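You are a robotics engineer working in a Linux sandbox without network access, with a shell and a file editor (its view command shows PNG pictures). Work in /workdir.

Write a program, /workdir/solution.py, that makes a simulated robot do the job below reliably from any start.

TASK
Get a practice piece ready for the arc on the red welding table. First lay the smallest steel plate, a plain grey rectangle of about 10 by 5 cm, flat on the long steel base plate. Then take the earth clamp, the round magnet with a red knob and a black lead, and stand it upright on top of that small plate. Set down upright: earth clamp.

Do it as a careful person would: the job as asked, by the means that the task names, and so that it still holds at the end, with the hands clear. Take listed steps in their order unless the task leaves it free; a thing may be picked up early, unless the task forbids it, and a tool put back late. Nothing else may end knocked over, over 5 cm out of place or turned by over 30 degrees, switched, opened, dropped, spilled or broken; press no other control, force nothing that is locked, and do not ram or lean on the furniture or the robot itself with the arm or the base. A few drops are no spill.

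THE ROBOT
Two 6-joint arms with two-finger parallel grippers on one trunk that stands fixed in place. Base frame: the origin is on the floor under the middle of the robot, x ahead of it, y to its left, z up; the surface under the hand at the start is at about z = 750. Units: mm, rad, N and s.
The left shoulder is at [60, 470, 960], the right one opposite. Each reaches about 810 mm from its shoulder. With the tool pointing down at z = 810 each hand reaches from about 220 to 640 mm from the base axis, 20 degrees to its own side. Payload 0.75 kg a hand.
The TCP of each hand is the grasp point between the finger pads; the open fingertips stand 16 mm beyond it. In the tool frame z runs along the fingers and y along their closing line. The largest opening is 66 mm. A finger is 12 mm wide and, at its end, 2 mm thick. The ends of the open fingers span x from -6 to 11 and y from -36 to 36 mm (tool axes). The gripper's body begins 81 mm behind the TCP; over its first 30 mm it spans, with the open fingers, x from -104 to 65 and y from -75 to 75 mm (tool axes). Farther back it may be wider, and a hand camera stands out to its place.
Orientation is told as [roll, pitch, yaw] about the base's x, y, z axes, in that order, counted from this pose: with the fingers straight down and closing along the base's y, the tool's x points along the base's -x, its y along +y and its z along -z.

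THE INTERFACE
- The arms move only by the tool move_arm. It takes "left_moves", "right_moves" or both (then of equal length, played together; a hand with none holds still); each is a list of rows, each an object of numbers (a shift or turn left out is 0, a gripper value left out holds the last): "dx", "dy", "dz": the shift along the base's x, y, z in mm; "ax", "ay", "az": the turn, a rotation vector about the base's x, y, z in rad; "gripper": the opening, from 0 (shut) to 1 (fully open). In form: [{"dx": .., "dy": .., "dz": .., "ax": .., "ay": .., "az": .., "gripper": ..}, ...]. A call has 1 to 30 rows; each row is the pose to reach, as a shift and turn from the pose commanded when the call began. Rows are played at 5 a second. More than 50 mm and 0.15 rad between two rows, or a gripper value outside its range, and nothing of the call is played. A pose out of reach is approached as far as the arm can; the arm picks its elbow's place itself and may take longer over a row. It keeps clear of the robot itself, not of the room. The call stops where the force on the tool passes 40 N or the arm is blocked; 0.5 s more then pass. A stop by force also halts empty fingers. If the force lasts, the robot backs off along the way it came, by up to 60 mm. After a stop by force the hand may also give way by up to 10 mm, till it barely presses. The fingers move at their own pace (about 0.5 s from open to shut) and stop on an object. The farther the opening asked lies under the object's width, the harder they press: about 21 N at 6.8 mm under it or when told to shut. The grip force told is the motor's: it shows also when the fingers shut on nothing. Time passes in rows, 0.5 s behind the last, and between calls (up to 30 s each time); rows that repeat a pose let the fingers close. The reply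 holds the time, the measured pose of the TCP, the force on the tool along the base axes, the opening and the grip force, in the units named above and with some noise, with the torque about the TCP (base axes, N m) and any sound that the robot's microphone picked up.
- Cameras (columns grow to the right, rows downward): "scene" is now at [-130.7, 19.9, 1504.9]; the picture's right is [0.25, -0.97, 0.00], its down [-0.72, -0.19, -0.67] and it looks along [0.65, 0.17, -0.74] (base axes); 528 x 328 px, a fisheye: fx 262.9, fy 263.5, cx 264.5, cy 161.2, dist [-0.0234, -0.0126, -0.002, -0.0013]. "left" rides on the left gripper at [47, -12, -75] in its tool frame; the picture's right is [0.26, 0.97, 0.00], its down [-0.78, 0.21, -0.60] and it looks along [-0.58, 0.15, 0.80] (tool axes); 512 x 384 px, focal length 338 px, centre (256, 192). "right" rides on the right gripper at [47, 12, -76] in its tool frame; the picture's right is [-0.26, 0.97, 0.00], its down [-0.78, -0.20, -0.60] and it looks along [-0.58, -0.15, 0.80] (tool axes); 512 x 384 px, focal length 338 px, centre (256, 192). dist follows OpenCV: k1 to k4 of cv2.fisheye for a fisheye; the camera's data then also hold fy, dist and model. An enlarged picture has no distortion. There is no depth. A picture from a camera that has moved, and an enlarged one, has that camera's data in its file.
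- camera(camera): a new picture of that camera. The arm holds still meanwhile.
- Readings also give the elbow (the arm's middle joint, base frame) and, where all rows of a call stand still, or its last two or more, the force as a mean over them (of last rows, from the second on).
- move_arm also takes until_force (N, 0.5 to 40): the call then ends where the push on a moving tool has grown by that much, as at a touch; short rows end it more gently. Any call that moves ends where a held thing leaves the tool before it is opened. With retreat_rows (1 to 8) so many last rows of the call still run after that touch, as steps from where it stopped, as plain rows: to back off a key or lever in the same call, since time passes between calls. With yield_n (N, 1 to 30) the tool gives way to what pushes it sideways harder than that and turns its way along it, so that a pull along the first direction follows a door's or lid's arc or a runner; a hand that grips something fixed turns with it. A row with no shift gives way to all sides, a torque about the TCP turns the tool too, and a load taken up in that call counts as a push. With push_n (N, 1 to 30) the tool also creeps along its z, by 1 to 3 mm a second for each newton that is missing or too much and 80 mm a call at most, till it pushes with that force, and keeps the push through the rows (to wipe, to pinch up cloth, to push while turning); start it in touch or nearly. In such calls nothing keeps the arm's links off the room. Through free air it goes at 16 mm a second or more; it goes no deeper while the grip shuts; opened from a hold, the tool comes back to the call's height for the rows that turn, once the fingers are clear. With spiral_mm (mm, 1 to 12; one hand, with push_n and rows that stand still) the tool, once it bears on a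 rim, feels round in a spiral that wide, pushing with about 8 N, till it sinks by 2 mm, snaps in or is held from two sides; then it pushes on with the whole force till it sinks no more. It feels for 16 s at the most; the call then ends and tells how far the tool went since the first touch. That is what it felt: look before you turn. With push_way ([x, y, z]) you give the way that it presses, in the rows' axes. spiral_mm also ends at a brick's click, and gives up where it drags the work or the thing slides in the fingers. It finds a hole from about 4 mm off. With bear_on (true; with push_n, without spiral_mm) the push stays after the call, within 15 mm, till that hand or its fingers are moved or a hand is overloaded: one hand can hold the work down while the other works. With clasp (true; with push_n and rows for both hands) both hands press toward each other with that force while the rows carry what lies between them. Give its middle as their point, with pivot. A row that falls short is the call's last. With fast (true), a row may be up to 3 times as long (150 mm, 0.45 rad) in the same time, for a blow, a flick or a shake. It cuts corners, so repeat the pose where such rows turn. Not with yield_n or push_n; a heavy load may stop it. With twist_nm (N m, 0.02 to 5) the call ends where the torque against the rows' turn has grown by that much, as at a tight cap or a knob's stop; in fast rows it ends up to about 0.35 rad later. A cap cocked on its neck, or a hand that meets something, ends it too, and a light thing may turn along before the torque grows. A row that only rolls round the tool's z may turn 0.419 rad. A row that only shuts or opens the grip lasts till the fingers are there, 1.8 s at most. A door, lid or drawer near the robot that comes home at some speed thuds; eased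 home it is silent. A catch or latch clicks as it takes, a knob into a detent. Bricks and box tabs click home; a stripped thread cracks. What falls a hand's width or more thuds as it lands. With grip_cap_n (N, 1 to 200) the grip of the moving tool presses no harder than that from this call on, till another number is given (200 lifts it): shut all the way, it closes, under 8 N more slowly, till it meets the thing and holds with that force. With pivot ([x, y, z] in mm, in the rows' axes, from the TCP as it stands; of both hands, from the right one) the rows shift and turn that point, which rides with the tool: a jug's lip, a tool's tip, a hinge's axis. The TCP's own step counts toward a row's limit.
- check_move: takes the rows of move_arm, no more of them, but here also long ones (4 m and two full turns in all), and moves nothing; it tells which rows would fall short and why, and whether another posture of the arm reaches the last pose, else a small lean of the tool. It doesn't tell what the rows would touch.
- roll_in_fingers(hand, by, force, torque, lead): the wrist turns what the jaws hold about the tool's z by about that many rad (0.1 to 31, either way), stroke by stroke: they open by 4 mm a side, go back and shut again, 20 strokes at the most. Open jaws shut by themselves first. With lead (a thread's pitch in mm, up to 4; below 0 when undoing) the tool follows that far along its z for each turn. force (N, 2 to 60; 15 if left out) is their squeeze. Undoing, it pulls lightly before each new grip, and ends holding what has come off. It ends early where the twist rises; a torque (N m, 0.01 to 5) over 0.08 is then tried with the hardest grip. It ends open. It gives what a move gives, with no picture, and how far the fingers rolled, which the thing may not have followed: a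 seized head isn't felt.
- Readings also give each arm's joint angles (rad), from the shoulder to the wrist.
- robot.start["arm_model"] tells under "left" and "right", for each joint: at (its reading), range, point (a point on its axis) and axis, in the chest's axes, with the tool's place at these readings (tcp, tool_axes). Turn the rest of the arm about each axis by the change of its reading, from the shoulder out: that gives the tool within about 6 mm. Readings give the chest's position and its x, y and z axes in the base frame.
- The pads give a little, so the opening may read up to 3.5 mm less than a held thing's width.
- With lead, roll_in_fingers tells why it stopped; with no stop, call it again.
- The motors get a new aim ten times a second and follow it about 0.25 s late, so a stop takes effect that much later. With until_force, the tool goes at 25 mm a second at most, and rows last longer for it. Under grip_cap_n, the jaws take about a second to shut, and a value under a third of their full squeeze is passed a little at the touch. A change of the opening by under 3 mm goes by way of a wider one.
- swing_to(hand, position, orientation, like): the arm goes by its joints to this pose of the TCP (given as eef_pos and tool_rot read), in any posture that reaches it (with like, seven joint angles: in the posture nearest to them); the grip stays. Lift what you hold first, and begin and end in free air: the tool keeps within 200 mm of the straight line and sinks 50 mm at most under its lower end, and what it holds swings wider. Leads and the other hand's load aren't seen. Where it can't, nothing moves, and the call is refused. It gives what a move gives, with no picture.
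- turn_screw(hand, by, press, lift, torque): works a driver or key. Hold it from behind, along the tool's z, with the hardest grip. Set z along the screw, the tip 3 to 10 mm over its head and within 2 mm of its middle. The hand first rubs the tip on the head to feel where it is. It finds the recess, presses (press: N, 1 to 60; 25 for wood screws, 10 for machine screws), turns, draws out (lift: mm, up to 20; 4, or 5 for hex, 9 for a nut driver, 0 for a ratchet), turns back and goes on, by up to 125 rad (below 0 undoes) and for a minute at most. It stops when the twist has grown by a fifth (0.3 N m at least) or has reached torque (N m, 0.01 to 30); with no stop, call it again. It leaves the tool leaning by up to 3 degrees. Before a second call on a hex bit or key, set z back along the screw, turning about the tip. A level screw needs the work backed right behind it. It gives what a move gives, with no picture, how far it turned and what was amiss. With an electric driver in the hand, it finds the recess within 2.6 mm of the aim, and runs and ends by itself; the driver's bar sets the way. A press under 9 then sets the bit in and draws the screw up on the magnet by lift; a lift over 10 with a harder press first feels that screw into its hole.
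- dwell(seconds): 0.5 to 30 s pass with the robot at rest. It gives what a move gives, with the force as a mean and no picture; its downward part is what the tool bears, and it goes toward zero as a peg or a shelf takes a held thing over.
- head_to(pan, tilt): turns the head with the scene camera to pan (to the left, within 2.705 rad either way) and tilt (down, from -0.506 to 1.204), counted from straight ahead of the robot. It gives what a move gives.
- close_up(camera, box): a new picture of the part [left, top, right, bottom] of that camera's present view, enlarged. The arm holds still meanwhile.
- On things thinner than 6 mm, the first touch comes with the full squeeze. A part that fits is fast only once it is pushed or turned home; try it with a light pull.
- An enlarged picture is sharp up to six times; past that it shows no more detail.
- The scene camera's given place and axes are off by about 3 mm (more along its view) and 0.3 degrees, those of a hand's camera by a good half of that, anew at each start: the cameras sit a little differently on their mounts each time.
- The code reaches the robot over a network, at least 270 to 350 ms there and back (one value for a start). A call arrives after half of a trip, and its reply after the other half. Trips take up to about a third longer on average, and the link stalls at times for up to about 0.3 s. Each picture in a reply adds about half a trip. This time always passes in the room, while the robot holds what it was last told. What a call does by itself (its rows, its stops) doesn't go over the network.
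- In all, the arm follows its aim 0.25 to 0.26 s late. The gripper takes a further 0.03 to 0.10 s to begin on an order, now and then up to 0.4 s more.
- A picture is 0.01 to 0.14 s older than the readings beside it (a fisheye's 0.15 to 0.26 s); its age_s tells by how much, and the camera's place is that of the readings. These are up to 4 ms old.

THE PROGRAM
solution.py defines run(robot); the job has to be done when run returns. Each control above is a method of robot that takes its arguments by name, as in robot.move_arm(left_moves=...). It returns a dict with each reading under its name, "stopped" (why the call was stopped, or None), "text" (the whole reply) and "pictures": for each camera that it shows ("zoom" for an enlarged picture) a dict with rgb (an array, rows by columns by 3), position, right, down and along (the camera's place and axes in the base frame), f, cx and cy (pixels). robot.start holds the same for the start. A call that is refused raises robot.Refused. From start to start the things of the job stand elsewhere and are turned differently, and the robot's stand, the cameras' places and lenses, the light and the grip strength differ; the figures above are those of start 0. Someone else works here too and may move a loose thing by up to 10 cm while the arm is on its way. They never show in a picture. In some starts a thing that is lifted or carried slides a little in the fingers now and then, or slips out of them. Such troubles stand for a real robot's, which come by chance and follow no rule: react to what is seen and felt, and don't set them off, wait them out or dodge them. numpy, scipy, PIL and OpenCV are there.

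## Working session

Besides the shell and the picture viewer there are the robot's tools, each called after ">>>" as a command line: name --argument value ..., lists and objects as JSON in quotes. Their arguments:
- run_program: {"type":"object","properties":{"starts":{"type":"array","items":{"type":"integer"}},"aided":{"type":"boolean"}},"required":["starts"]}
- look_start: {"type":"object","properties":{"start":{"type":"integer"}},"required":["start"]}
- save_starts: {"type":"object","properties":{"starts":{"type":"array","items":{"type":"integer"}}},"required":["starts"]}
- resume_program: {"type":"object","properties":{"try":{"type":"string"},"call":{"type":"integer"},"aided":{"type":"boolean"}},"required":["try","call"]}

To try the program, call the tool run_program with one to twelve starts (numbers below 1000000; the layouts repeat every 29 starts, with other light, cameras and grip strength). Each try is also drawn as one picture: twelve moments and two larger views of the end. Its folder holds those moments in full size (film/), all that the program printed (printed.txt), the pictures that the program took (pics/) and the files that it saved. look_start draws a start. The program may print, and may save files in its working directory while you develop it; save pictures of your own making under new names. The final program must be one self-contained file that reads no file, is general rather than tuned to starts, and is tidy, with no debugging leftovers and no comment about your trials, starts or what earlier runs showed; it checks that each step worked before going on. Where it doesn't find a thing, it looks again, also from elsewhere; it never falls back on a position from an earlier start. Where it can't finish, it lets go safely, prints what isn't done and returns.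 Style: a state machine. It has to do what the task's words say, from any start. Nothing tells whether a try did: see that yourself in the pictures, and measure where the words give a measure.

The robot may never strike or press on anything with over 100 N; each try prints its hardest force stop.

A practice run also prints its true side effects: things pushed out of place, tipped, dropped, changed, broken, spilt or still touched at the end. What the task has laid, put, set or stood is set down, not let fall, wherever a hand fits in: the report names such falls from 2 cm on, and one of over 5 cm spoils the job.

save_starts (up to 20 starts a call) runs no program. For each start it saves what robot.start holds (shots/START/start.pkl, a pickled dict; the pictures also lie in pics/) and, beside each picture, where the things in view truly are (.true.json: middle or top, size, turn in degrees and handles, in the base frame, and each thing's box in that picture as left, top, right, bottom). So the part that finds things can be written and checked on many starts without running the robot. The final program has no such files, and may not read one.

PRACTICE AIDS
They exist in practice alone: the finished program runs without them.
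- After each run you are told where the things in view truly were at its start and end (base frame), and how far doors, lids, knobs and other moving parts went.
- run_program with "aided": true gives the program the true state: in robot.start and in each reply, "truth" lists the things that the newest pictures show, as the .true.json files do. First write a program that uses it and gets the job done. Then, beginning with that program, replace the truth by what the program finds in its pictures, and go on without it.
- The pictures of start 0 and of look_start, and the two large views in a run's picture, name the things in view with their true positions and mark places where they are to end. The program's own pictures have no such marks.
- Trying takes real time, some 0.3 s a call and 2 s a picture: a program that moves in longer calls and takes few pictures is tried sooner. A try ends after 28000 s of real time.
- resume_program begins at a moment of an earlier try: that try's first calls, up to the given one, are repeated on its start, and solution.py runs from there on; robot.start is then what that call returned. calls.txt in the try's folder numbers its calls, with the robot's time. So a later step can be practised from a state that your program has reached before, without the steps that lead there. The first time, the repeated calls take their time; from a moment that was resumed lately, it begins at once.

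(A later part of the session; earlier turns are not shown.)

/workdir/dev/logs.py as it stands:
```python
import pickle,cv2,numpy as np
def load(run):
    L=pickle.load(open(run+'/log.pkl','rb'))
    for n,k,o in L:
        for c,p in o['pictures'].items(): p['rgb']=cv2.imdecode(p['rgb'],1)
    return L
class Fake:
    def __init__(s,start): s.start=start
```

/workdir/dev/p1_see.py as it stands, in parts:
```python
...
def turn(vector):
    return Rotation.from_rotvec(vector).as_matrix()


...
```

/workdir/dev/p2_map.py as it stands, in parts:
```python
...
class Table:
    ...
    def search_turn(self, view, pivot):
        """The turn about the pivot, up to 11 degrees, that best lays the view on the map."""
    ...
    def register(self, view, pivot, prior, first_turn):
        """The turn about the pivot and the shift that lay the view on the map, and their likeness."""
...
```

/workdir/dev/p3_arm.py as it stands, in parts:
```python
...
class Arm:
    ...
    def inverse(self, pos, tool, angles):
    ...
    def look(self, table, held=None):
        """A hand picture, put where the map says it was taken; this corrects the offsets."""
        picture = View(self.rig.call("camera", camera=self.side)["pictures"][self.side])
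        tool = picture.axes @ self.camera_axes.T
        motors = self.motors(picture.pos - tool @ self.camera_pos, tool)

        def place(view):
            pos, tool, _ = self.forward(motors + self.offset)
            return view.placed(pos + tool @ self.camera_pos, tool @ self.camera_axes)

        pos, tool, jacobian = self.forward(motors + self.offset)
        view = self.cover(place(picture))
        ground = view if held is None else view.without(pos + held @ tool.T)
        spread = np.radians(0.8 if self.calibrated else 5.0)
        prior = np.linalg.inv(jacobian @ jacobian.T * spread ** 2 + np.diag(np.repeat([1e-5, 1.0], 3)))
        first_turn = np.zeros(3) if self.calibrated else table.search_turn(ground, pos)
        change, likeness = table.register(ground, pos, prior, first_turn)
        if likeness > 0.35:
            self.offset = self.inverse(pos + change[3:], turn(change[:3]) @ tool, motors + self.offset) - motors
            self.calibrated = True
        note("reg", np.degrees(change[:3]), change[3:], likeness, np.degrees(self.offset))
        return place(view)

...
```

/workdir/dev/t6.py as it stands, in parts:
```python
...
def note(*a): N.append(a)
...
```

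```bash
            raise Setback("no way was found to take the small plate to the base plate")
        arm = self.plan.arm
        arm.hover(self.table, self.plan.pick)
        for back, height, tolerance in ((35, 105, 6.0), (0, 30, 2.5)):
            arm.settle(self.plan.pick + np.r_[height * UP - back * heading(self.plan.pick[3]), 0, 0], 16, tolerance)
            seen = find_coupon(arm.look(self.table), self.table.base, self.coupon.top, 16)
            turned = seen and wrap(seen.yaw - self.coupon.yaw, np.pi)
            if seen is None or abs(turned) > 0.2:
                raise Setback("the small plate is no longer where it was")
            note("seen coupon", seen.top - self.coupon.top, np.degrees(turned))
            self.plan.pick += np.r_[seen.top - self.coupon.top, turned, 0]
            self.coupon = seen
        return self.grip_coupon

    def grip_coupon(self):
        arm = self.plan.arm
        above = arm.touch_down(self.plan.pick)
        if above > 4.5:
            raise Setback("a finger came down on something")
        self.close_on(COUPON_SIZE[1], "the small plate")
        self.plan.place[2] += above
        return self.carry_coupon

    def carry_coupon(self):
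        pos, tool = self.plan.arm.frame()
        face = lattice(np.linspace(-50, 50, 6), np.linspace(-30, 30, 4), [-COUPON_SIZE[2]]).reshape(-1, 3)
        load = (self.coupon.top + face @ self.coupon.axes().T - pos) @ tool
        self.carry(self.plan.place, np.r_[load, OPEN_HAND], ["clutter", "base", "clamp"])
        return self.lay_coupon

    def lay_coupon(self):
        self.plan.arm.look(self.table, lattice([-65, 65], [-27, 27], [-10, 35]).reshape(-1, 3))
        self.set_down(self.plan.place, press=2)
        return self.survey

    # The clamp

    def reach_clamp(self):
        """Bring the open fingers to the knob, measuring it again on the way."""
        cost, self.plan = plan_clamp(self.rig.arms, self.table, self.coupon)
        note("plan", cost, self.plan.arm.side, self.plan.pick, self.plan.place)
        if cost > 200:
            raise Setback("no way was found to take the clamp to the small plate")
        arm, tool = self.plan.arm, tool_axes(*self.plan.pick[3:])
        arm.hover(self.table, self.plan.pick)
        for stand_off, tolerance, depth in (((25, 0, -60), 6.0, 8), ((0, 0, -4), 2.5, 3)):
            arm.settle(self.plan.pick + np.r_[tool @ stand_off, 0, 0], 14, tolerance)
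            seen = find_clamp(arm.look(self.table), self.clamp.knob, 22, depth)
            if seen is None:
                raise Setback("the clamp is no longer where it was")
            note("seen clamp", seen.knob - self.clamp.knob, seen.axis)
            self.clamp, self.plan.pick[:3] = seen, seen.knob
        return self.grip_clamp

    def grip_clamp(self):
        arm = self.plan.arm
        arm.settle(self.plan.pick, 4)
        pos, tool = arm.frame()
        self.held_clamp = Clamp((self.clamp.knob - pos) @ tool * [1, 0, 1], self.clamp.axis @ tool)
        self.close_on(KNOB_WIDTH - 1, "the clamp")
        self.measure_held_clamp()
        return self.carry_clamp

    def carry_clamp(self):
        self.carry(self.plan.place, self.held_clamp.hull(), ["clutter", "base"])
        return self.stand_clamp

    def stand_clamp(self):
        """Set the clamp upright over the middle of the small plate, if that still lies there."""
        arm = self.plan.arm
        arm.settle(raised(self.plan.place, 16), 8, 5.0)
        self.measure_held_clamp()
        pos, tool = arm.frame()
        view = arm.cover(self.rig.zoom(square(self.coupon.top, 90))).without(pos + self.held_clamp.hull() @ tool.T)
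        score, seen = fit_slab(view, self.coupon)
        note("coupon under clamp", score, seen.top - self.coupon.top)
        if score < 0.25:
            raise Setback("the small plate is no longer where it was")
        self.coupon = seen
        self.set_down(self.standing_pose(seen.top, self.plan.place), press=3)
        return self.survey

    def measure_held_clamp(self):
        arm, held = self.plan.arm, self.held_clamp
        view = arm.look(self.table, held.hull())
        pos, tool = arm.frame()
        score, clamp = fit_clamp(view, Clamp(pos + tool @ held.knob, tool @ held.axis), 2.0, 2.0, 0.08)
        if score < 0.35:
            raise Setback("the clamp is not seen in the hand")
        self.held_clamp = Clamp((clamp.knob - pos) @ tool, clamp.axis @ tool)
        note("held", score, self.held_clamp.knob, self.held_clamp.axis, clamp.foot())

    def standing_pose(self, target, planned):
        """The pose that has the held clamp's foot on the target, as upright as the arm allows."""
        held = self.held_clamp
        pitch = planned[4] + np.linspace(-0.4, 0.4, 81)
        tools = tool_axes(planned[3], pitch)
        poses = pack(target - tools @ held.foot(), planned[3], pitch)
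        tilt = np.arccos(np.clip((tools @ held.axis)[:, 2], -1, 1))
        return poses[(self.plan.arm.strain(poses) + (tilt / 0.02) ** 2).argmin()]

    # Steps that both things share

    def close_on(self, width, name):
        self.plan.arm.grip(0.0)
        if not self.plan.arm.holds(width):
            raise Setback(f"the fingers missed {name}")
        self.held_width = width

    def check_hold(self):
        if not self.plan.arm.holds(self.held_width):
            raise Setback("what was held has slipped")

    def carry(self, goal, load, things):
        arm = self.plan.arm
        path = carrying_path(self.table, arm.pose(), goal, load, things)
        note("path", path[:, 2] - goal[2])
        arm.settle(path[0], 5, 5.0)
        for part in np.array_split(path[1:], max(len(path) // 5, 1)):
            self.check_hold()
            arm.move(*part, step=16)
        self.check_hold()

    def set_down(self, pose, press):
        self.plan.arm.touch_down(pose, press)
        self.plan.arm.grip(1.0)
        self.held_width = None
        self.plan.arm.rise()

    def recover(self):
        """Put back what is still held, let go and draw back."""
        self.plan and self.plan.arm.grip(1.0)
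        return self.survey if self.setbacks < 3 else None


def run(robot):
    Job(robot).run()
E
cat > dev/rec.py <<'E'

import pickle as _pk, time as _tm
_out=open('trace.txt','w')
def _fmt(a):
    if isinstance(a,Slab): return f'slab({_fmt(a.top)} {np.degrees(a.yaw):.1f})'
    if isinstance(a,Clamp): return f'clamp({_fmt(a.knob)} {_fmt(a.axis)})'
    if isinstance(a,str) or a is None: return str(a)
    return np.array2string(np.round(np.asarray(a,float),2),separator=' ',max_line_width=400,suppress_small=True).replace('  ',' ').replace('  ',' ')
def note(*a): print('   ',*map(_fmt,a),file=_out,flush=True)
class _Rec:
    def __init__(s,r): s.r=r; s.start=r.start; s.Refused=r.Refused; s.log=[('start',{},r.start)]
    def __getattr__(s,n):
        def f(**k):
            o=getattr(s.r,n)(**k); s.log.append((n,k,o))
            h=[h for h in('left','right') if h+'_moves' in k]
            if h:
                h=h[0];A=[a for a in _job.rig.arms if a.side==h][0];_job.rig.readings.update(o)
                print(f'#{len(s.log)-1} t={o["t"]} {h[0]} n={len(k[h+"_moves"])}',_fmt(A.pose()),'F',o[h+'_force'],'w',o[h+'_gripper_width'],o['stopped'] or '',[l for l in o['text'].split('\n') if not l.startswith(('left','right','t:','chest','head','stopped'))] or '',file=_out,flush=True)
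            else:
                print(f'#{len(s.log)-1}',n,k.get('camera',''),[(t['name'][-6:],t['centre'],t['yaw'],t['tilt']) for t in o.get('truth',[]) if t['name'] in('steel coupon','magnetic earth clamp')] or '',file=_out,flush=True)
            return o
        return f
def run(robot):
    global _job
    r=_Rec(robot)
    try:
        _job=Job(r);_job.run()
    finally:
        note('cpu',_tm.process_time())
        for n,k,o in r.log:
            o['pictures']={c:{**p,'rgb':cv2.imencode('.png',p['rgb'])[1]} for c,p in o.get('pictures',{}).items()}
        _pk.dump(r.log,open('log.pkl','wb'))
E
cat > dev/build.py <<'E'
import sys,re
s=''.join(open(f'/workdir/dev/{n}.py').read() for n in('p1_see','p2_map','p3_arm','p4_job'))
if 'final' in sys.argv:
    s=re.sub(r'^ *note\(.*\n','',s,flags=re.M)
else:
    s=re.sub(r'( *)print\(f"\{state.__name__\}: \{setback\}"\)',r'\g<0>;note("SETBACK",str(setback))',s)
    s+=open('/workdir/dev/rec.py').read()
    for x in sys.argv[1:]: s+='\n'+open(x).read()
open('/workdir/solution.py','w').write(s)
E
cat > dev/t6.py <<'E'
import sys,time; sys.path.insert(0,'dev')
from logs import *; from mont import mont
for n in('p1_see','p2_map','p3_arm','p4_job'): exec(open(f'dev/{n}.py').read())
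np.set_printoptions(precision=2,suppress=True,linewidth=170)
N=[]
def note(*a): N.append(a)
def pop():
    s=' '.join(f'{a[0]}='+' '.join(str(np.round(np.float64(b),2)) for b in a[1:]) for a in N); N.clear(); return s
class Play:
    Refused=KeyError
    def __init__(s,L): s.start=L[0][2];s.L=L;s.i=0
    def camera(s,camera): return s.L[s.i][2]
for s in (1,4,5,9,11,16,17,18):
    L=load(f'runs/005_start{s}');R=Play(L);rig=Rig(R)
    T={t['name']:t for t in L[5][2]['truth']}
    w,c,k=[View(L[i][2]['pictures']['zoom']) for i in (5,6,7)]
    sh,sk=find_stand(w);Q=turn(-sk*UP);piv=np.array([STAND_FRONT,0,0])
    w,c,k=[v.placed(piv+Q@(v.pos-piv-[sh,0,0]),Q@v.axes) for v in (w,c,k)]
    b=find_base(w);q=find_coupon(c,b,np.array(T['steel coupon']['centre']),30)
    K=find_clamp(k,np.array(T['magnetic earth clamp']['centre'])+[-13,0,7],25,25)
    M=Table(w,b,q,K);N.clear()
    t=time.time();cost,P=plan_coupon(rig.arms,M,q)
    print(s,'plan',round(cost,1),P.arm.side,P.pick,P.place,P.place[:2]-b.top[:2],round(time.time()-t,1))
    cost,P2=plan_clamp(rig.arms,M,Slab(np.r_[P.place[:2],764],0,COUPON_SIZE));print('  clamp',round(cost,1),P2.arm.side,P2.pick,P2.place)
    n=0
    for i in range(8,len(L)):
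        rig.readings.update(L[i][2])
        if L[i][0]=='camera':
            R.i=i;A=[a for a in rig.arms if a.side==L[i][1]['camera']][0];t=time.time();v=A.look(M);n+=1
            x=N.pop();r=f'reg {x[2]} cc {x[3]:.2f}'
            if n in(2,3):
                f=find_coupon(v,b,q.top,16);print('    ',r,'coupon',f and (f.top-q.top,np.degrees(wrap(f.yaw-q.yaw,np.pi)).round(1)),pop(),round(time.time()-t,1))
            elif n in(5,6):
                f=find_clamp(v,K.knob,22,8 if n==5 else 3);print('    ',r,'clamp',f and (f.knob-K.knob,f.knob[2].round(1),f.axis),pop(),round(time.time()-t,1))
            else: print('    ',r)
E
python3 dev/t6.py
```

```text
1 plan 6.1 left [341.78 144.78 766.    -1.6    0.  ] [548.69 196.92 774.     0.     0.  ] [-20.14 189.99] 0.1
  clamp 0.0 left [346.41   7.85 828.56  -0.     0.  ] [548.69 196.92 811.     0.35   0.  ]
     reg [-1.69 -2.49 -1.05] cc 0.66
     reg [ 0.64 -1.13 -0.98] cc 0.61 coupon (array([-0.29, -0.36, -0.  ]), np.float64(-0.1)) sides=[0.81 0.76 0.68 0.73] 1.1
     reg [ 0.66 -0.   -0.53] cc 0.62 coupon (array([-0.2 ,  0.14, -0.  ]), np.float64(-0.2)) sides=[0.76 0.71 0.67] 0.7
     reg [-1.57  1.98  0.98] cc 0.68
     reg [ 0.83 -1.19 -0.46] cc 0.61 clamp (array([ 0.93, -0.41, -1.38]), np.float64(827.2), array([-0., -0.,  1.])) spot=0.66 clamp parts=[0.61 0.84 0.66 0.81] 1.6
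     reg [ 0.43  0.42 -0.85] cc 0.62 clamp (array([ 0.64, -0.21, -1.36]), np.float64(827.2), array([-0., -0.,  1.])) spot=0.68 clamp parts=[0.51 0.76 0.63 0.74] 1.1
4 plan 8.6 left [397.47 151.42 766.67  -0.04  -0.1 ] [544.92 141.23 774.67   0.    -0.1 ] [-21.98 179.95] 0.1
  clamp 1.8 left [345.73 -38.35 829.32  -0.4   -0.1 ] [544.92 141.23 811.    -0.05  -0.1 ]
     reg [-5.91  3.19  2.94] cc 0.78
     reg [-0.41 -1.81 -0.47] cc 0.75 coupon (array([ 0.07, -0.47,  0.  ]), np.float64(0.0)) sides=[0.69 0.74 0.85 0.78] 1.3
     reg [-0.68  0.58 -0.55] cc 0.68 coupon (array([-0.53, -0.41,  0.  ]), np.float64(-0.1)) sides=[0.74 0.7  0.73] 0.7
     reg [-1.98  6.76  2.74] cc 0.62
     reg [-0.02 -0.71  0.41] cc 0.54 clamp (array([ 1.27, -0.44, -2.43]), np.float64(826.9), array([ 0., -0.,  1.])) spot=0.57 clamp parts=[0.66 0.86 0.68 0.79] 1.4
     reg [-0.72 -0.14  0.07] cc 0.64 clamp (array([ 1.06, -0.29, -1.93]), np.float64(827.4), array([ 0.01, -0.  ,  1.  ])) spot=0.52 clamp parts=[0.53 0.66 0.6  0.72] 0.9
5 plan 4.3 left [291.56 285.16 766.    -1.19   0.  ] [446.37 134.34 774.    -0.     0.  ] [-19.74  80.06] 0.1
  clamp 0.0 left [244.95  54.86 829.58  -0.     0.  ] [446.37 134.34 811.     0.23   0.  ]
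     reg [-0.99 -6.09 -0.97] cc 0.75
     reg [-0.7  -0.58 -0.17] cc 0.71 coupon (array([-0.01, -0.25,  0.  ]), np.float64(0.0)) sides=[0.83 0.76 0.46 0.62] 0.8
     reg [ 0.15 -1.24  0.6 ] cc 0.72 coupon (array([-0.59,  0.15,  0.  ]), np.float64(0.0)) sides=[0.74 0.55 0.62] 0.5
     reg [4.78 1.4  2.51] cc 0.68
     reg [-0.01  0.21  0.19] cc 0.68 clamp (array([ 1.22, -0.23, -3.69]), np.float64(825.9), array([-0.  , -0.01,  1.  ])) spot=0.64 clamp parts=[0.53 0.8  0.67 0.81] 1.0
     reg [-0.94 -0.5   0.45] cc 0.60 clamp (array([ 0.86, -0.13, -2.96]), np.float64(826.6), array([ 0.01, -0.  ,  1.  ])) spot=0.63 clamp parts=[0.42 0.63 0.63 0.74] 0.7
9 plan 5.7 left [359.91  90.55 766.     1.01   0.  ] [495.37 134.96 774.     0.     0.  ] [-20.82 179.91] 0.1
  clamp 0.0 left [299.04 -44.28 823.12  -0.     0.  ] [495.37 134.96 811.     0.35   0.  ]
     reg [-7.04 -5.95  3.2 ] cc 0.74
     reg [ 0.43  3.28 -0.14] cc 0.53 coupon (array([-0.63, -0.47, -0.  ]), np.float64(-0.1)) sides=[0.79 0.56 0.47 0.71] 0.8
     reg [-0.33 -0.11 -1.26] cc 0.54 coupon (array([-0.45,  0.79, -0.  ]), np.float64(0.4)) sides=[0.52 0.63 0.73] 0.5
     reg [  6.48 -10.57  -2.89] cc 0.60
     reg [-0.12 -0.03  0.26] cc 0.64 clamp (array([-2.  , -0.36,  2.68]), np.float64(825.8), array([-0., -0.,  1.])) spot=0.6 clamp parts=[0.55 0.82 0.68 0.78] 1.1
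     reg [-0.31  0.66  0.07] cc 0.63 clamp (array([-1.62, -0.7 ,  2.9 ]), np.float64(826.0), array([ 0.02, -0.  ,  1.  ])) spot=0.54 clamp parts=[0.49 0.74 0.62 0.75] 0.8
11 plan 6.7 left [250.16 279.74 766.     1.04   0.  ] [456.04  81.69 774.     0.     0.  ] [-14.06  79.99] 0.1
  clamp 0.0 left [242.69   3.45 834.47  -0.     0.  ] [456.04  81.69 811.     0.23   0.  ]
     reg [  1.26 -11.35  -2.27] cc 0.72
     reg [-3.18 -2.22 -1.09] cc 0.70 coupon (array([ 0.36, -0.07,  0.  ]), np.float64(0.0)) sides=[0.77 0.74 0.63 0.75] 0.6
     reg [ 0.67 -1.61 -0.41] cc 0.64 coupon (array([-0.25,  0.54,  0.  ]), np.float64(0.1)) sides=[0.73 0.64 0.77] 0.4
     reg [-0.04  0.43  2.13] cc -0.00
     reg [ 1.24 -0.28  3.23] cc 0.03 clamp (array([-11.49,  -1.82,  -9.61]), np.float64(824.9), array([ 0.  , -0.01,  1.  ])) spot=0.58 clamp parts=[0.58 0.78 0.64 0.82] 1.5
     reg [ 0.84 -1.    2.24] cc 0.04 clamp (array([-11.23,  -2.57,  -9.8 ]), np.float64(824.7), array([-0.  , -0.01,  1.  ])) spot=0.51 clamp parts=[0.43 0.7  0.6  0.78] 0.9
16 plan 16.3 right [297.03 109.65 767.66   1.33  -0.4 ] [542.44 -70.9  775.66   0.    -0.4 ] [-26.24  70.  ] 0.1
  clamp 4.9 right [ 344.21 -139.64  833.97    0.2    -0.3 ] [542.44 -70.9  811.     0.4   -0.3 ]
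     reg [-4.32 -4.38 -0.35] cc 0.76
     reg [ 0.6   1.26 -1.63] cc 0.78 coupon (array([-0.21, -0.17,  0.  ]), np.float64(-0.1)) sides=[0.78 0.66 0.66 0.71] 1.0
     reg [-0.15 -0.65 -1.59] cc 0.73 coupon (array([-0.14, -0.07,  0.  ]), np.float64(-0.0)) sides=[0.71 0.67 0.73] 0.6
     reg [ 1.52 -3.83  2.39] cc 0.58
     reg [-0.18 -0.5  -0.11] cc 0.44 clamp (array([ 2.83, -1.48, -6.72]), np.float64(827.3), array([ 0., -0.,  1.])) spot=0.63 clamp parts=[0.54 0.8  0.69 0.78] 1.5
     reg [-0.49  0.5  -0.15] cc 0.56 clamp (array([ 2.58, -1.14, -4.89]), np.float64(829.1), array([0.01, 0.  , 1.  ])) spot=0.59 clamp parts=[0.5  0.5  0.59 0.69] 1.1
17 plan 8.0 left [248.24 258.88 766.     0.76   0.  ] [550.32 184.24 774.     0.     0.  ] [ 31.33 180.12] 0.1
  clamp 0.0 left [295.84   4.48 830.23  -0.     0.  ] [550.32 184.24 811.     0.35   0.  ]
     reg [-3.52 -4.06 -0.62] cc 0.72
     reg [ 3.36 -1.13  0.53] cc 0.62 coupon (array([-0.02,  0.3 , -0.  ]), np.float64(0.4)) sides=[0.56 0.64 0.86 0.76] 0.6
     reg [-0.18  0.59  0.84] cc 0.67 coupon (array([-0.72, -0.35, -0.  ]), np.float64(0.2)) sides=[0.63 0.66 0.73] 0.4
     reg [ 2.68 -1.84 -0.42] cc 0.65
     reg [0.07 1.   0.12] cc 0.61 clamp (array([ 1.64, -0.63, -2.55]), np.float64(827.7), array([ 0., -0.,  1.])) spot=0.66 clamp parts=[0.57 0.72 0.66 0.81] 1.2
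     reg [0.15 0.3  0.88] cc 0.64 clamp (array([ 1.26, -0.49, -2.46]), np.float64(827.8), array([-0.05,  0.  ,  1.  ])) spot=0.72 clamp parts=[0.52 0.   0.71 0.69] 0.8
18 plan 5.9 left [252.99 315.18 766.    -1.29   0.  ] [451.   144.34 774.     0.     0.  ] [-14.04  79.99] 0.1
  clamp 0.0 left [245.25  63.22 828.39  -0.     0.  ] [451.   144.34 811.     0.24   0.  ]
     reg [-4.92  1.69  3.68] cc 0.73
     reg [ 0.18  1.12 -1.35] cc 0.71 coupon (array([-0.17, -0.39, -0.  ]), np.float64(-0.2)) sides=[0.8  0.75 0.6  0.65] 0.7
     reg [-1.81 -2.05 -1.73] cc 0.67 coupon (array([ 0.  ,  0.17, -0.  ]), np.float64(-0.4)) sides=[0.76 0.61 0.63] 0.4
     reg [-4.41 -2.31  1.84] cc 0.66
     reg [-0.63 -0.53 -0.06] cc 0.64 clamp (array([ 0.41, -0.06, -2.03]), np.float64(826.4), array([-0.  , -0.01,  1.  ])) spot=0.75 clamp parts=[0.57 0.73 0.64 0.81] 1.5
     reg [-0.66  0.21 -0.65] cc 0.63 clamp (array([-0.02,  0.03, -0.87]), np.float64(827.5), array([ 0.01, -0.01,  1.  ])) spot=0.75 clamp parts=[0.49 0.51 0.59 0.71] 1.0
```

```bash
cd /workdir; python3 - <<'E'
s=open('dev/p3_arm.py').read()
i=s.index("        spread = np.radians(0.8");j=s.index("        return place(view)")
s=s[:i]+'''        for lost in (False, True) if self.calibrated and held is None else (not self.calibrated,):
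            spread = np.radians(5.0 if lost else 0.8)
            prior = np.linalg.inv(jacobian @ jacobian.T * spread ** 2 + np.diag(np.repeat([1e-5, 1.0], 3)))
            first_turn = table.search_turn(ground, pos) if lost else np.zeros(3)
            change, likeness = table.register(ground, pos, prior, first_turn)
            note("reg", np.degrees(change[:3]), change[3:], likeness, np.degrees(self.offset))
            if likeness > 0.35:
                self.offset = self.inverse(pos + change[3:], turn(change[:3]) @ tool, motors + self.offset) - motors
                self.calibrated = True
                break
'''+s[j:]
open('dev/p3_arm.py','w').write(s)
E
sed -i 's/for s in (1,4,5,9,11,16,17,18)/for s in (11,)/' dev/t6.py; python3 dev/t6.py; python3 dev/build.py
```

```text
11 plan 6.7 left [250.16 279.74 766.     1.04   0.  ] [456.04  81.69 774.     0.     0.  ] [-14.06  79.99] 0.1
  clamp 0.0 left [242.69   3.45 834.47  -0.     0.  ] [456.04  81.69 811.     0.23   0.  ]
     reg [  1.26 -11.35  -2.27] cc 0.72
     reg [-3.18 -2.22 -1.09] cc 0.70 coupon (array([ 0.36, -0.07,  0.  ]), np.float64(0.0)) sides=[0.77 0.74 0.63 0.75] 0.7
     reg [ 0.67 -1.61 -0.41] cc 0.64 coupon (array([-0.25,  0.54,  0.  ]), np.float64(0.1)) sides=[0.73 0.64 0.77] 0.4
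     reg [14.58  4.86  5.05] cc 0.68
     reg [-0.24 -1.48 -0.92] cc 0.68 clamp (array([ 3.33, -0.75, -5.48]), np.float64(829.0), array([-0., -0.,  1.])) reg=[ 0.1  -0.44 -0.51] [-0.04  0.43  2.13] -0.0 [ 3.14  0.63  0.2  -1.03 -3.28  2.91] spot=0.61 clamp parts=[0.58 0.78 0.64 0.82] 1.0
     reg [-0.46  0.17 -0.52] cc 0.64 clamp (array([ 3.05, -0.68, -6.57]), np.float64(827.9), array([-0.01, -0.  ,  1.  ])) spot=0.57 clamp parts=[0.42 0.7  0.6  0.78] 0.7
```

>>> run_program --starts '[0,18,16]' --aided true

```text
start 0: the program ran to its end; ended at 168 s after 104 calls; force stops 0; side effects: none; picture: runs/006_start0/film.png
truly, at the start (base frame, mm): steel coupon middle [347.0, 149.0, 753.0], turned -21.0 degrees; steel base plate middle [517.0, 9.0, 754.0], turned -90.0 degrees; magnetic earth clamp middle [309.0, 9.0, 808.0], turned -90.0 degrees; gas nozzle middle [473.0, 321.0, 762.0], turned -40.0 degrees; sanding block middle [301.0, 0.0, 765.0], turned -90.0 degrees; torch trigger middle [646.0, 351.0, 766.0], slid to -0.0 (shut 0.0, open 5.0); welding torch middle [626.0, 340.0, 765.0], turned -40.0 degrees; thin test plate middle [552.0, -98.0, 769.0], turned -95.0 degrees; thick test plate middle [548.0, -103.0, 762.0], turned -87.0 degrees; welded test plate middle [568.0, -105.0, 774.0], turned -52.0 degrees
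truly, at the end (base frame, mm): steel coupon middle [554.0, 190.0, 761.0], turned 2.0 degrees; steel base plate middle [517.0, 9.0, 754.0], turned -90.0 degrees; magnetic earth clamp middle [558.0, 191.0, 793.0], turned -71.0 degrees; gas nozzle middle [473.0, 321.0, 762.0], turned -40.0 degrees; torch trigger middle [646.0, 351.0, 766.0], slid to -0.0 (shut 0.0, open 5.0); welding torch middle [626.0, 340.0, 765.0], turned -40.0 degrees; tacked steel tee middle [700.0, -450.0, 778.0], turned -90.0 degrees
truly, parts that move: torch trigger slides from 0 (shut) to 5 (open) mm: -0 at the start, -0 to -0 on the way, -0 at the end
stand_clamp: the small plate is no longer where it was
stand_clamp: the small plate is no longer where it was
survey: a thing is not seen
Not done: stand the earth clamp on the small plate

start 18: the program ran to its end; ended at 156 s after 102 calls; force stops 0; side effects: none; picture: runs/006_start18/film.png
truly, at the start (base frame, mm): steel coupon middle [249.0, 314.0, 753.0], turned 106.0 degrees; steel base plate middle [467.0, 59.0, 754.0], turned -90.0 degrees; magnetic earth clamp middle [259.0, 59.0, 808.0], turned -90.0 degrees; sanding block middle [251.0, 50.0, 765.0], turned -90.0 degrees; gas nozzle middle [423.0, 371.0, 762.0], turned -40.0 degrees; torch trigger middle [596.0, 401.0, 766.0], slid to -0.0 (shut 0.0, open 5.0); thin test plate middle [502.0, -48.0, 769.0], turned -95.0 degrees; welding torch middle [576.0, 390.0, 765.0], turned -40.0 degrees; thick test plate middle [498.0, -53.0, 762.0], turned -87.0 degrees; welded test plate middle [518.0, -55.0, 774.0], turned -52.0 degrees
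truly, at the end (base frame, mm): steel coupon middle [441.0, 139.0, 761.0], turned -169.0 degrees; steel base plate middle [467.0, 59.0, 754.0], turned -90.0 degrees; magnetic earth clamp middle [457.0, 143.0, 792.0], turned -68.0 degrees; gas nozzle middle [423.0, 371.0, 762.0], turned -40.0 degrees; torch trigger middle [596.0, 401.0, 766.0], slid to -0.0 (shut 0.0, open 5.0); welding torch middle [576.0, 390.0, 765.0], turned -40.0 degrees; tacked steel tee middle [650.0, -400.0, 778.0], turned -90.0 degrees
truly, parts that move: torch trigger slides from 0 (shut) to 5 (open) mm: -0 at the start, -0 to -0 on the way, -0 at the end
survey: a thing is not seen
survey: a thing is not seen
survey: a thing is not seen
Not done: stand the earth clamp on the small plate

start 16: the program ran to its end; ended at 137 s after 89 calls; force stops 1, the hardest at 40 N; side effects: none; picture: runs/006_start16/film.png
truly, at the start (base frame, mm): steel coupon middle [298.0, 113.0, 753.0], turned 76.0 degrees; steel base plate middle [567.0, -141.0, 754.0], turned -90.0 degrees; magnetic earth clamp middle [359.0, -141.0, 808.0], turned -90.0 degrees; sanding block middle [351.0, -150.0, 765.0], turned -90.0 degrees; gas nozzle middle [523.0, 171.0, 762.0], turned -40.0 degrees; thin test plate middle [602.0, -248.0, 769.0], turned -95.0 degrees; thick test plate middle [598.0, -253.0, 762.0], turned -87.0 degrees; welded test plate middle [618.0, -255.0, 774.0], turned -52.0 degrees; torch trigger middle [696.0, 201.0, 766.0], slid to -0.0 (shut 0.0, open 5.0); welding torch middle [676.0, 190.0, 765.0], turned -40.0 degrees
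truly, at the end (base frame, mm): steel coupon middle [544.0, -63.0, 761.0], turned 10.0 degrees; steel base plate middle [567.0, -141.0, 754.0], turned -90.0 degrees; magnetic earth clamp middle [558.0, -58.0, 792.0], turned -69.0 degrees; sanding block middle [351.0, -150.0, 765.0], turned -90.0 degrees; thick test plate middle [598.0, -253.0, 762.0], turned -87.0 degrees; thin test plate middle [602.0, -248.0, 769.0], turned -95.0 degrees; gas nozzle middle [523.0, 171.0, 762.0], turned -40.0 degrees; welded test plate middle [618.0, -255.0, 774.0], turned -52.0 degrees
truly, parts that move: torch trigger slides from 0 (shut) to 5 (open) mm: -0 at the start, -0 to -0 on the way, -0 at the end
stand_clamp: the right arm stopped in row 3 (right hand): the force on the tool passed its limit at 40 N (the readings are from after the stop); the commanded pose is now the measured one
survey: a thing is not seen
survey: a thing is not seen
Not done: stand the earth clamp on the small plate
```

```bash
cd /workdir; cut -c1-200 runs/006_start0/trace.txt
```

```text
    state survey
#1 t=2.7 r n=10 [ 331.2 -470.5 1002.9 -0.  0.02] F [11.5, 0.5, 1.8] w 66.2  
#2 t=5.2 l n=8 [ 332.5 468. 1003.4 0.  0. ] F [12.6, -1.4, 2.8] w 65.9  
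#3 head_to  [('coupon', [347.0, 149.0, 753.0], -21.0, 0), (' clamp', [309.0, 9.0, 808.0], -90.0, 1)]
#4 dwell  [('coupon', [347.0, 149.0, 753.0], -21.0, 0), (' clamp', [309.0, 9.0, 808.0], -90.0, 1)]
#5 camera scene [('coupon', [347.0, 149.0, 753.0], -21.0, 0), (' clamp', [309.0, 9.0, 808.0], -90.0, 1)]
#6 close_up scene [('coupon', [347.0, 149.0, 753.0], -21.0, 0), (' clamp', [309.0, 9.0, 808.0], -90.0, 1)]
#7 close_up scene [('coupon', [347.0, 149.0, 753.0], -21.0, 0), (' clamp', [309.0, 9.0, 808.0], -90.0, 1)]
    sides [0.72 0.89 0.56 0.55]
    spot 0.68
    spot 0.52
    spot 0.46
#8 close_up scene [('coupon', [347.0, 149.0, 753.0], -21.0, 0), (' clamp', [309.0, 9.0, 808.0], -90.0, 1)]
    spot 0.64
    clamp parts [0.62 0.83 0.59 0.8 ]
#9 close_up scene [('coupon', [347.0, 149.0, 753.0], -21.0, 0), (' clamp', [309.0, 9.0, 808.0], -90.0, 1)]
    sides [0.86 0.82 0.58 0.68]
    found slab([514.12 7.26 758. ] 90.0) slab([346.28 147.4 756. ] 158.8) clamp([299.35 7.9 821.4 ] [ 0.01 -0.01 1. ])
    stands [-16.37 142.8 -0. ] 774.4 0.69
    state reach_coupon
    plan 4.98 left [346.28 147.4 766. -0.37 0. ] [493.99 187.25 774.  0.  0. ]
#10 t=14.7 l n=10 [343.8 152.1 929.2 -0.42 -0.01] F [-10.2, 13.0, -2.5] w 65.9  
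#11 camera left [('coupon', [347.0, 149.0, 753.0], -21.0, 0), (' clamp', [309.0, 9.0, 808.0], -90.0, 1)]
    reg [ 2.58 -5.91 -4.65] [ 4.91 -9.79 -3.32] 0.7 [0. 0. 0. 0. 0. 0.]
#12 t=18.7 l n=3 [345.18 146.74 929.84 -0.38 -0. ] F [-11.8, 10.0, -3.7] w 65.9  
#13 t=20.8 l n=6 [315.53 159.02 870.76 -0.36 0. ] F [6.8, -7.0, 2.3] w 65.9  
#14 camera left [('coupon', [347.0, 149.0, 753.0], -21.0, 0), (' clamp', [309.0, 9.0, 808.0], -90.0, 1)]
    reg [-0.12 -0.15 0.08] [-0.02 -0.54 0.03] 0.65 [ 3.18 0.9 -0.4 -6.66 -2.27 0.95]
    sides [0.83 0.74 0.53 0.69]
    seen coupon [ 0.01 -0.19 0. ] 0.02
#15 t=24.8 l n=7 [341.78 149.39 798.87 -0.37 0. ] F [-9.7, 9.4, 4.4] w 65.9  
#16 t=26.1 l n=2 [346.15 147.19 795.26 -0.37 -0. ] F [-9.4, 9.4, 3.7] w 65.9  
#17 camera left [('coupon', [347.0, 149.0, 753.0], -21.0, 0), (' clamp', [309.0, 9.0, 808.0], -90.0, 1)]
    reg [ 0.12 -0.02 0.18] [0.35 0.78 1.05] 0.75 [ 3.25 0.86 -0.34 -6.71 -2.49 1.12]
    sides [0.64 0.66 0.6 ]
    seen coupon [-1.34 0.23 0. ] 0.15
    state grip_coupon
#18 t=28.9 l n=4 [349.21 144.74 780.56 -0.37 -0.01] F [-0.2, 0.6, 4.9] w 65.9  
#19 t=30.1 l n=2 [346.81 147.31 778.27 -0.37 -0.01] F [-1.6, 0.8, 3.3] w 65.9  
#20 t=31.6 l n=3 [343.88 147.69 772.6 -0.37 0. ] F [-0.4, 2.9, 4.0] w 65.9  
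#21 t=32.8 l n=2 [343.59 147.56 770.29 -0.37 0. ] F [1.9, -0.3, 5.6] w 65.9  
#22 t=34.1 l n=2 [343.25 148.07 767.77 -0.37 0.01] F [-1.0, 0.9, 4.7] w 65.9  
#23 t=35.4 l n=2 [343.35 147.68 765.69 -0.37 0. ] F [0.5, 0.1, 5.7] w 65.9  
#24 t=36.6 l n=2 [343.51 147.91 763.96 -0.37 0.01] F [-0.5, 1.2, 8.6] w 65.8  
#25 t=37.9 l n=2 [343.61 147.84 764. -0.37 0. ] F [0.0, 2.5, 12.8] w 65.8  
#26 t=39.2 l n=2 [343.71 147.84 764. -0.37 0. ] F [-2.9, 4.2, 19.6] w 65.8  
#27 t=40.4 l n=2 [343.61 147.84 764. -0.37 0. ] F [-2.9, 3.6, 11.6] w 65.8  
    touch -2. 2.
#28 t=42.3 l n=4 [343.87 147.46 764.04 -0.37 0. ] F [-7.5, 8.7, 7.2] w 49.8  
    state carry_coupon
    path [16. 16. 16. 16. 16. 16. 16. 16. 16. 16. 16. 16.]
#29 t=44.4 l n=6 [337.46 153.82 766.48 -0.37 0.04] F [3.7, -4.1, -12.5] w 49.8  
#30 t=46.4 l n=6 [342.91 147.4 786.47 -0.37 0. ] F [-1.2, -0.2, -11.8] w 49.8  
#31 t=48.7 l n=7 [427.09 164.11 802.85 -0.17 -0.03] F [-15.4, 10.4, -0.5] w 49.8  
#32 t=50.9 l n=7 [493.38 186. 786.65 -0. -0. ] F [-18.5, 10.1, 0.6] w 49.8  
    state lay_coupon
#33 camera left [('coupon', [496.0, 190.0, 777.0], 0.0, 2), (' clamp', [309.0, 9.0, 808.0], -90.0, 1)]
    reg [ 0.37 0.12 -0.08] [-0.4 2.71 0.56] 0.28 [ 3.19 0.72 -0.34 -6.83 -2.27 1.32]
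#34 t=53.0 l n=2 [494.59 188.05 784.89 0. -0. ] F [-11.2, 6.2, 0.8] w 49.8  
#35 t=54.5 l n=3 [494.03 188.07 777.79 0.  0. ] F [-19.2, 10.9, 1.0] w 49.8  
#36 t=55.7 l n=2 [493.63 188.01 775.16 0.  0.01] F [-16.1, 10.7, 1.7] w 49.8  
#37 t=57.0 l n=2 [494.37 187.75 774.06 0.  0.01] F [-10.6, 6.4, 2.0] w 49.8  
#38 t=58.3 l n=2 [494.43 187.53 772.16 0.  0.01] F [-9.7, 4.3, 3.1] w 49.8  
#39 t=59.5 l n=2 [495.17 187.13 771.6 0.  0. ] F [-7.0, 4.7, 4.4] w 49.8  
#40 t=60.8 l n=2 [495.26 187.08 771.13 0. -0. ] F [-12.5, 6.7, 6.7] w 49.8  
#41 t=62.0 l n=2 [495.47 187.08 771.23 0. -0. ] F [-8.8, 4.7, 3.8] w 49.8  
    touch -0.86 2.
#42 t=63.9 l n=4 [495.21 185.09 771.54 0.  0. ] F [0.7, -2.6, 4.3] w 65.6  
#43 t=67.1 l n=12 [496.2 187.39 899.52 0.01 0.03] F [-2.3, 2.0, -8.6] w 65.7  
    state survey
#44 t=70.1 l n=10 [ 336.04 466.42 1022.01 0.  -0.03] F [12.2, -0.6, 3.0] w 65.7  
#45 close_up scene [('coupon', [498.0, 191.0, 761.0], 0.0, 0), (' clamp', [309.0, 9.0, 808.0], -90.0, 1)]
    sides [0.72 0.89 0.55 0.55]
    spot 0.67
    spot 0.51
    spot 0.46
#46 close_up scene [('coupon', [498.0, 191.0, 761.0], 0.0, 0), (' clamp', [309.0, 9.0, 808.0], -90.0, 1)]
    spot 0.64
    clamp parts [0.62 0.83 0.59 0.8 ]
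#47 close_up scene [('coupon', [498.0, 191.0, 761.0], 0.0, 0), (' clamp', [309.0, 9.0, 808.0], -90.0, 1)]
    sides [0.49 0.41 0.88 0.74]
    found slab([514.11 7.2 758. ] 90.0) slab([496.3 189.28 764. ] -0.1) clamp([299.39 7.9 821.32] [ 0.01 -0.01 1. ])
    stands [-190.99 -181.17 0. ] 774.33 0.66
    state reach_clamp
    plan 0. left [299.39 7.9 821.32 -0.  0. ] [496.3 189.28 811.  0.35 0. ]
#48 t=76.2 l n=13 [295.94 11.92 927.64 -0. -0.01] F [-11.0, 19.6, -3.8] w 65.7  
#49 t=78.0 l n=5 [275.76 6.08 886.62 -0.01 -0.01] F [3.5, -4.8, 5.3] w 65.7  
#50 camera left [('coupon', [498.0, 191.0, 761.0], 0.0, 0), (' clamp', [309.0, 9.0, 808.0], -90.0, 1)]
    reg [-0.05 0.3 -0.22] [ 3.56 -0.68 -1.1 ] 0.61 [ 3.19 0.72 -0.34 -6.83 -2.27 1.32]
    spot 0.72
    clamp parts [0.57 0.7 0.66 0.82]
    seen clamp [-2.65 -0.07 3.51] [ 0. -0.01 1. ]
#51 t=81.9 l n=6 [295.11 7.76 828.56 0.  0.01] F [1.8, -3.3, 5.7] w 65.7  
#52 camera left [('coupon', [498.0, 191.0, 761.0], 0.0, 0), (' clamp', [309.0, 9.0, 808.0], -90.0, 1)]
    reg [-0.01 -0.02 -0.06] [0.04 0.36 0.89] 0.62 [ 2.74 1.28 -1.13 -6.52 -1.97 0.57]
    spot 0.71
    clamp parts [0.49 0.73 0.65 0.77]
    seen clamp [-0.42 0.06 0.65] [ 0. -0.01 1. ]
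    state grip_clamp
#53 t=84.7 l n=3 [296.23 9.11 823.27 0.  0. ] F [-3.7, 7.3, 2.2] w 65.7  
#54 t=86.0 l n=2 [296.08 9.61 823.08 0.01 0. ] F [-9.1, 17.9, 0.6] w 65.7  
#55 t=87.2 l n=2 [296.63 8.21 824.66 -0.  0. ] F [-2.7, 5.4, 1.2] w 65.7  
#56 t=89.1 l n=4 [296.71 8.01 824.65 -0.  0. ] F [-2.2, 4.5, 2.5] w 29.9  
#57 camera left [('coupon', [498.0, 191.0, 761.0], 0.0, 0), (' clamp', [310.0, 8.0, 808.0], -90.0, 1)]
    reg [ 0.04 -0.04 0.12] [ 0.51 0.25 -0.93] 0.51 [ 2.73 1.13 -1.03 -6.53 -1.94 0.5 ]
    clamp parts [0.35 0.66 0.57 0.74]
    held 0.52 [ 0.29 -0.76 -1.11] [ 0. -0.01 -1. ] [297.05 8. 777.83]
    state carry_clamp
    path [31. 31. 31. 31. 31. 31. 31. 31. 31. 16. 16. 16. 16. 16. 16. 16. 16. 16. 16.]
#58 t=92.5 l n=5 [296.56 12.68 825.46 -0.  0.01] F [-2.6, 8.1, -8.0] w 29.9  
#59 t=94.3 l n=5 [297.31 10.37 833.93 0.  0.01] F [1.1, 1.0, -12.5] w 29.9  
#60 t=95.8 l n=3 [297.53 6.54 843.23 0.  0. ] F [7.9, -11.3, -7.5] w 29.9  
#61 t=98.0 l n=7 [359.14 63.8 846.02 0.11 0.01] F [13.0, -15.8, -6.5] w 29.9  
#62 t=100.8 l n=9 [429.42 128.77 835.3 0.23 -0.01] F [-8.6, 4.9, -6.1] w 29.9  
#63 t=103.3 l n=8 [496.73 187.64 836.02 0.35 -0.01] F [-20.1, 9.5, -2.2] w 29.9  
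    state stand_clamp
#64 t=104.7 l n=3 [496.05 189.4 827.4 0.35 -0. ] F [-17.8, 9.0, -0.1] w 29.9  
#65 camera left [('coupon', [498.0, 191.0, 761.0], 0.0, 0), (' clamp', [504.0, 196.0, 813.0], -70.0, 1)]
    reg [ 0.57 -0.02 -0.03] [-4.66 -0.13 1.99] 0.48 [ 2.68 1.23 -1.02 -6.59 -2.03 0.6 ]
    clamp parts [0.39 0.73 0.52 0.66]
    held 0.53 [ 0.67 -0.7 -2.68] [-0. -0.01 -1. ] [490.74 189.4 785.07]
#66 close_up scene [('coupon', [498.0, 191.0, 761.0], 0.0, 0), (' clamp', [505.0, 196.0, 814.0], -70.0, 1)]
    sides [0.52 0.23 0.86 0.74]
    coupon under clamp 0.23 [0.09 0.34 0. ]
    SETBACK the small plate is no longer where it was
    state recover
#67 t=108.6 l n=4 [493.25 188.5 831.08 0.35 -0.01] F [-15.9, 9.3, 0.1] w 65.6  
    state survey
#68 t=111.1 l n=8 [492.91 189.43 899.45 0.35 0.02] F [-2.7, 1.5, -8.3] w 65.6  
#69 t=113.9 l n=10 [ 335.14 467.6 1019.76 0.  -0.01] F [12.3, -1.3, 2.8] w 65.6  
#70 close_up scene [('coupon', [498.0, 189.0, 761.0], -1.0, 0), (' clamp', [502.0, 190.0, 793.0], -73.0, 3)]
    sides [0.7 0.9 0.57 0.56]
    spot 0.63
    spot 0.52
    spot 0.46
#71 close_up scene [('coupon', [498.0, 189.0, 761.0], -1.0, 0), (' clamp', [502.0, 190.0, 793.0], -73.0, 3)]
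    spot 0.58
    clamp parts [0.65 0.84 0.64 0.79]
#72 close_up scene [('coupon', [498.0, 189.0, 761.0], -1.0, 0), (' clamp', [502.0, 190.0, 793.0], -73.0, 3)]
    sides [0.74 0.36 0.32]
    found slab([514.16 7.41 758. ] 90.0) slab([550.37 187.39 764. ] -0.2) clamp([493.17 185.59 805.82] [ 0.04 -0.05 1. ])
    stands [-63.47 -1.05 0. ] 758.91 3.71
    state reach_clamp
    plan 0. left [493.17 185.59 805.82 -0.  0. ] [550.37 187.39 811.  0.01 0. ]
#73 t=119.6 l n=10 [488.3 188.24 929.76 -0.01 -0. ] F [-18.4, 12.1, -4.7] w 65.6  
#74 t=121.7 l n=6 [471.19 184.9 871.52 -0. -0.01] F [4.5, -2.2, 5.3] w 65.6  
#75 t=123.0 l n=2 [467.67 185.8 865.02 0. -0. ] F [5.2, -1.1, 4.7] w 65.6  
#76 camera left [('coupon', [498.0, 189.0, 761.0], -1.0, 0), (' clamp', [502.0, 190.0, 793.0], -73.0, 3)]
    reg [-0.55 -0.2 -0.09] [-0.82 -0.56 0.33] 0.64 [ 3.17 0.51 -0.07 -7.12 -1.96 1.26]
    spot 0.7
    clamp parts [0.71 0.82 0.7 0.82]
    seen clamp [-5.23 -1.77 4.79] [ 0.02 -0.05 1. ]
#77 t=126.9 l n=5 [482.38 183.56 810.19 0.01 0.01] F [-14.0, 8.1, 2.5] w 65.6  
#78 t=128.2 l n=2 [486.44 185.4 811.04 -0.01 0.01] F [-12.6, 7.5, 0.5] w 65.6  
#79 t=129.4 l n=2 [490.39 182.88 815.39 -0. -0.01] F [-4.6, 2.5, 1.0] w 65.6  
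#80 t=130.7 l n=2 [490.22 182.41 814.92 0. -0. ] F [8.8, -6.1, 1.6] w 65.6  
#81 t=132.0 l n=2 [488.28 183.62 813.51 0.  0. ] F [3.3, -3.1, -0.1] w 65.6  
#82 camera left [('coupon', [498.0, 189.0, 761.0], -1.0, 0), (' clamp', [502.0, 190.0, 793.0], -73.0, 3)]
    reg [-0.02 0.04 0.03] [0.24 1.05 0.36] 0.62 [ 3.14 0.1 0.59 -6.76 -2.69 1.01]
    spot 0.71
    clamp parts [0.57 0.7 0.64 0.73]
    seen clamp [ 0.17 -0.1 -0.09] [ 0.02 -0.05 1. ]
    state grip_clamp
#83 t=134.7 l n=2 [488.51 185.27 813.17 0.  0. ] F [7.2, -3.9, 2.8] w 65.6  
#84 t=135.9 l n=2 [488.19 184.13 813.1 0.  0. ] F [-0.6, 0.7, 3.1] w 65.6  
#85 t=137.2 l n=2 [488.66 182.68 811.57 -0. -0.01] F [5.6, -2.7, 4.2] w 65.6  
#86 t=138.5 l n=2 [488.5 183.14 811.25 -0. -0.01] F [-0.4, 2.2, 3.3] w 65.6  
#87 t=140.5 l n=4 [487.73 184.34 811.03 0. -0. ] F [-1.7, 1.4, 5.0] w 30.3  
#88 camera left [('coupon', [497.0, 189.0, 761.0], 0.0, 0), (' clamp', [501.0, 190.0, 793.0], -73.0, 3)]
    reg [ 0.01 -0.04 -0.13] [ 0.5 -0.18 -0.38] 0.58 [ 3.01 0.01 0.68 -6.72 -2.67 0.9 ]
    clamp parts [0.46 0.68 0.52 0.61]
    held 0.54 [ 1.96 -0.83 -1.94] [ 0. -0.06 -1. ] [486.53 186.25 765.68]
    state carry_clamp
    path [31. 31. 31. 28. 28. 16.]
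#89 t=144.5 l n=8 [480.86 188.54 815.09 0.  0.04] F [-3.7, 1.9, -11.2] w 30.3  
#90 t=146.8 l n=7 [487.42 184.06 835.22 0.  0.01] F [-2.2, 1.2, -14.5] w 30.3  
#91 t=148.2 l n=3 [490.22 182.26 845.33 -0. -0.01] F [17.3, -9.4, -9.5] w 30.3  
#92 t=150.5 l n=7 [551.58 184.71 846.29 0.01 -0.03] F [-28.1, 13.7, -4.9] w 30.3  
    state stand_clamp
#93 t=152.2 l n=4 [551.19 187.61 827.02 0. -0. ] F [-26.3, 12.5, -3.6] w 30.3  
#94 camera left [('coupon', [555.0, 193.0, 777.0], 0.0, 5), (' clamp', [562.0, 195.0, 809.0], -73.0, 6)]
    reg [ 0.23 0.13 -0.02] [-0.76 1.39 0.17] 0.48 [ 3.01 0.13 0.54 -6.75 -2.67 0.78]
    clamp parts [0.39 0.8 0.61 0.7 ]
    held 0.56 [ 1.55 -1.15 -2.27] [-0.08 -0.05 -1. ] [545.08 190.24 782.66]
#95 close_up scene [('coupon', [555.0, 193.0, 778.0], 0.0, 5), (' clamp', [562.0, 195.0, 809.0], -73.0, 6)]
    sides [0.01 0.15 0.47 0.45]
    coupon under clamp 0.01 [1.24 7.67 0. ]
    SETBACK the small plate is no longer where it was
    state recover
#96 t=156.2 l n=4 [551.81 188.14 829.16 0. -0. ] F [-13.7, 7.3, -1.6] w 65.6  
    state survey
#97 t=158.7 l n=8 [551.83 188.98 900.6 0.  0.03] F [-3.7, 1.4, -8.2] w 65.6  
#98 t=161.8 l n=11 [ 335.79 467.95 1027.17 0.  -0.04] F [13.4, -1.0, 2.7] w 65.6  
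#99 close_up scene [('coupon', [554.0, 190.0, 761.0], 2.0, 0), (' clamp', [558.0, 191.0, 793.0], -71.0, 3)]
    sides [0.66 0.9 0.61 0.53]
    spot 0.64
    spot 0.52
    spot 0.46
#100 close_up scene [('coupon', [554.0, 190.0, 761.0], 2.0, 0), (' clamp', [558.0, 191.0, 793.0], -71.0, 3)]
    spot 0.58
    clamp parts [0.58 0.82 0.64 0.8 ]
#101 close_up scene [('coupon', [554.0, 190.0, 761.0], 2.0, 0), (' clamp', [558.0, 191.0, 793.0], -71.0, 3)]
    sides [0.19 0.1 0.1 ]
    sides [0.13 0.1 ]
#102 close_up scene [('coupon', [554.0, 190.0, 761.0], 2.0, 0), (' clamp', [558.0, 191.0, 793.0], -71.0, 3)]
    sides [0.03 0.18 0.09]
    sides [0.07 0.14]
    sides [0.19 0.08 0.14]
#103 close_up scene [('coupon', [554.0, 190.0, 761.0], 2.0, 0), (' clamp', [558.0, 191.0, 793.0], -71.0, 3)]
    sides [0.19 0.11 0.1 ]
    sides [0.14 0.1 ]
    found slab([514.32 8.12 758. ] 90.1) None clamp([551.57 186.85 803.14] [ 0.02 -0.05 1. ])
    SETBACK a thing is not seen
    state recover
#104 t=167.8 l n=4 [ 334.74 468.01 1026.6  0.01 -0.03] F [8.7, -0.5, 1.5] w 65.6  
    cpu 20.84
```

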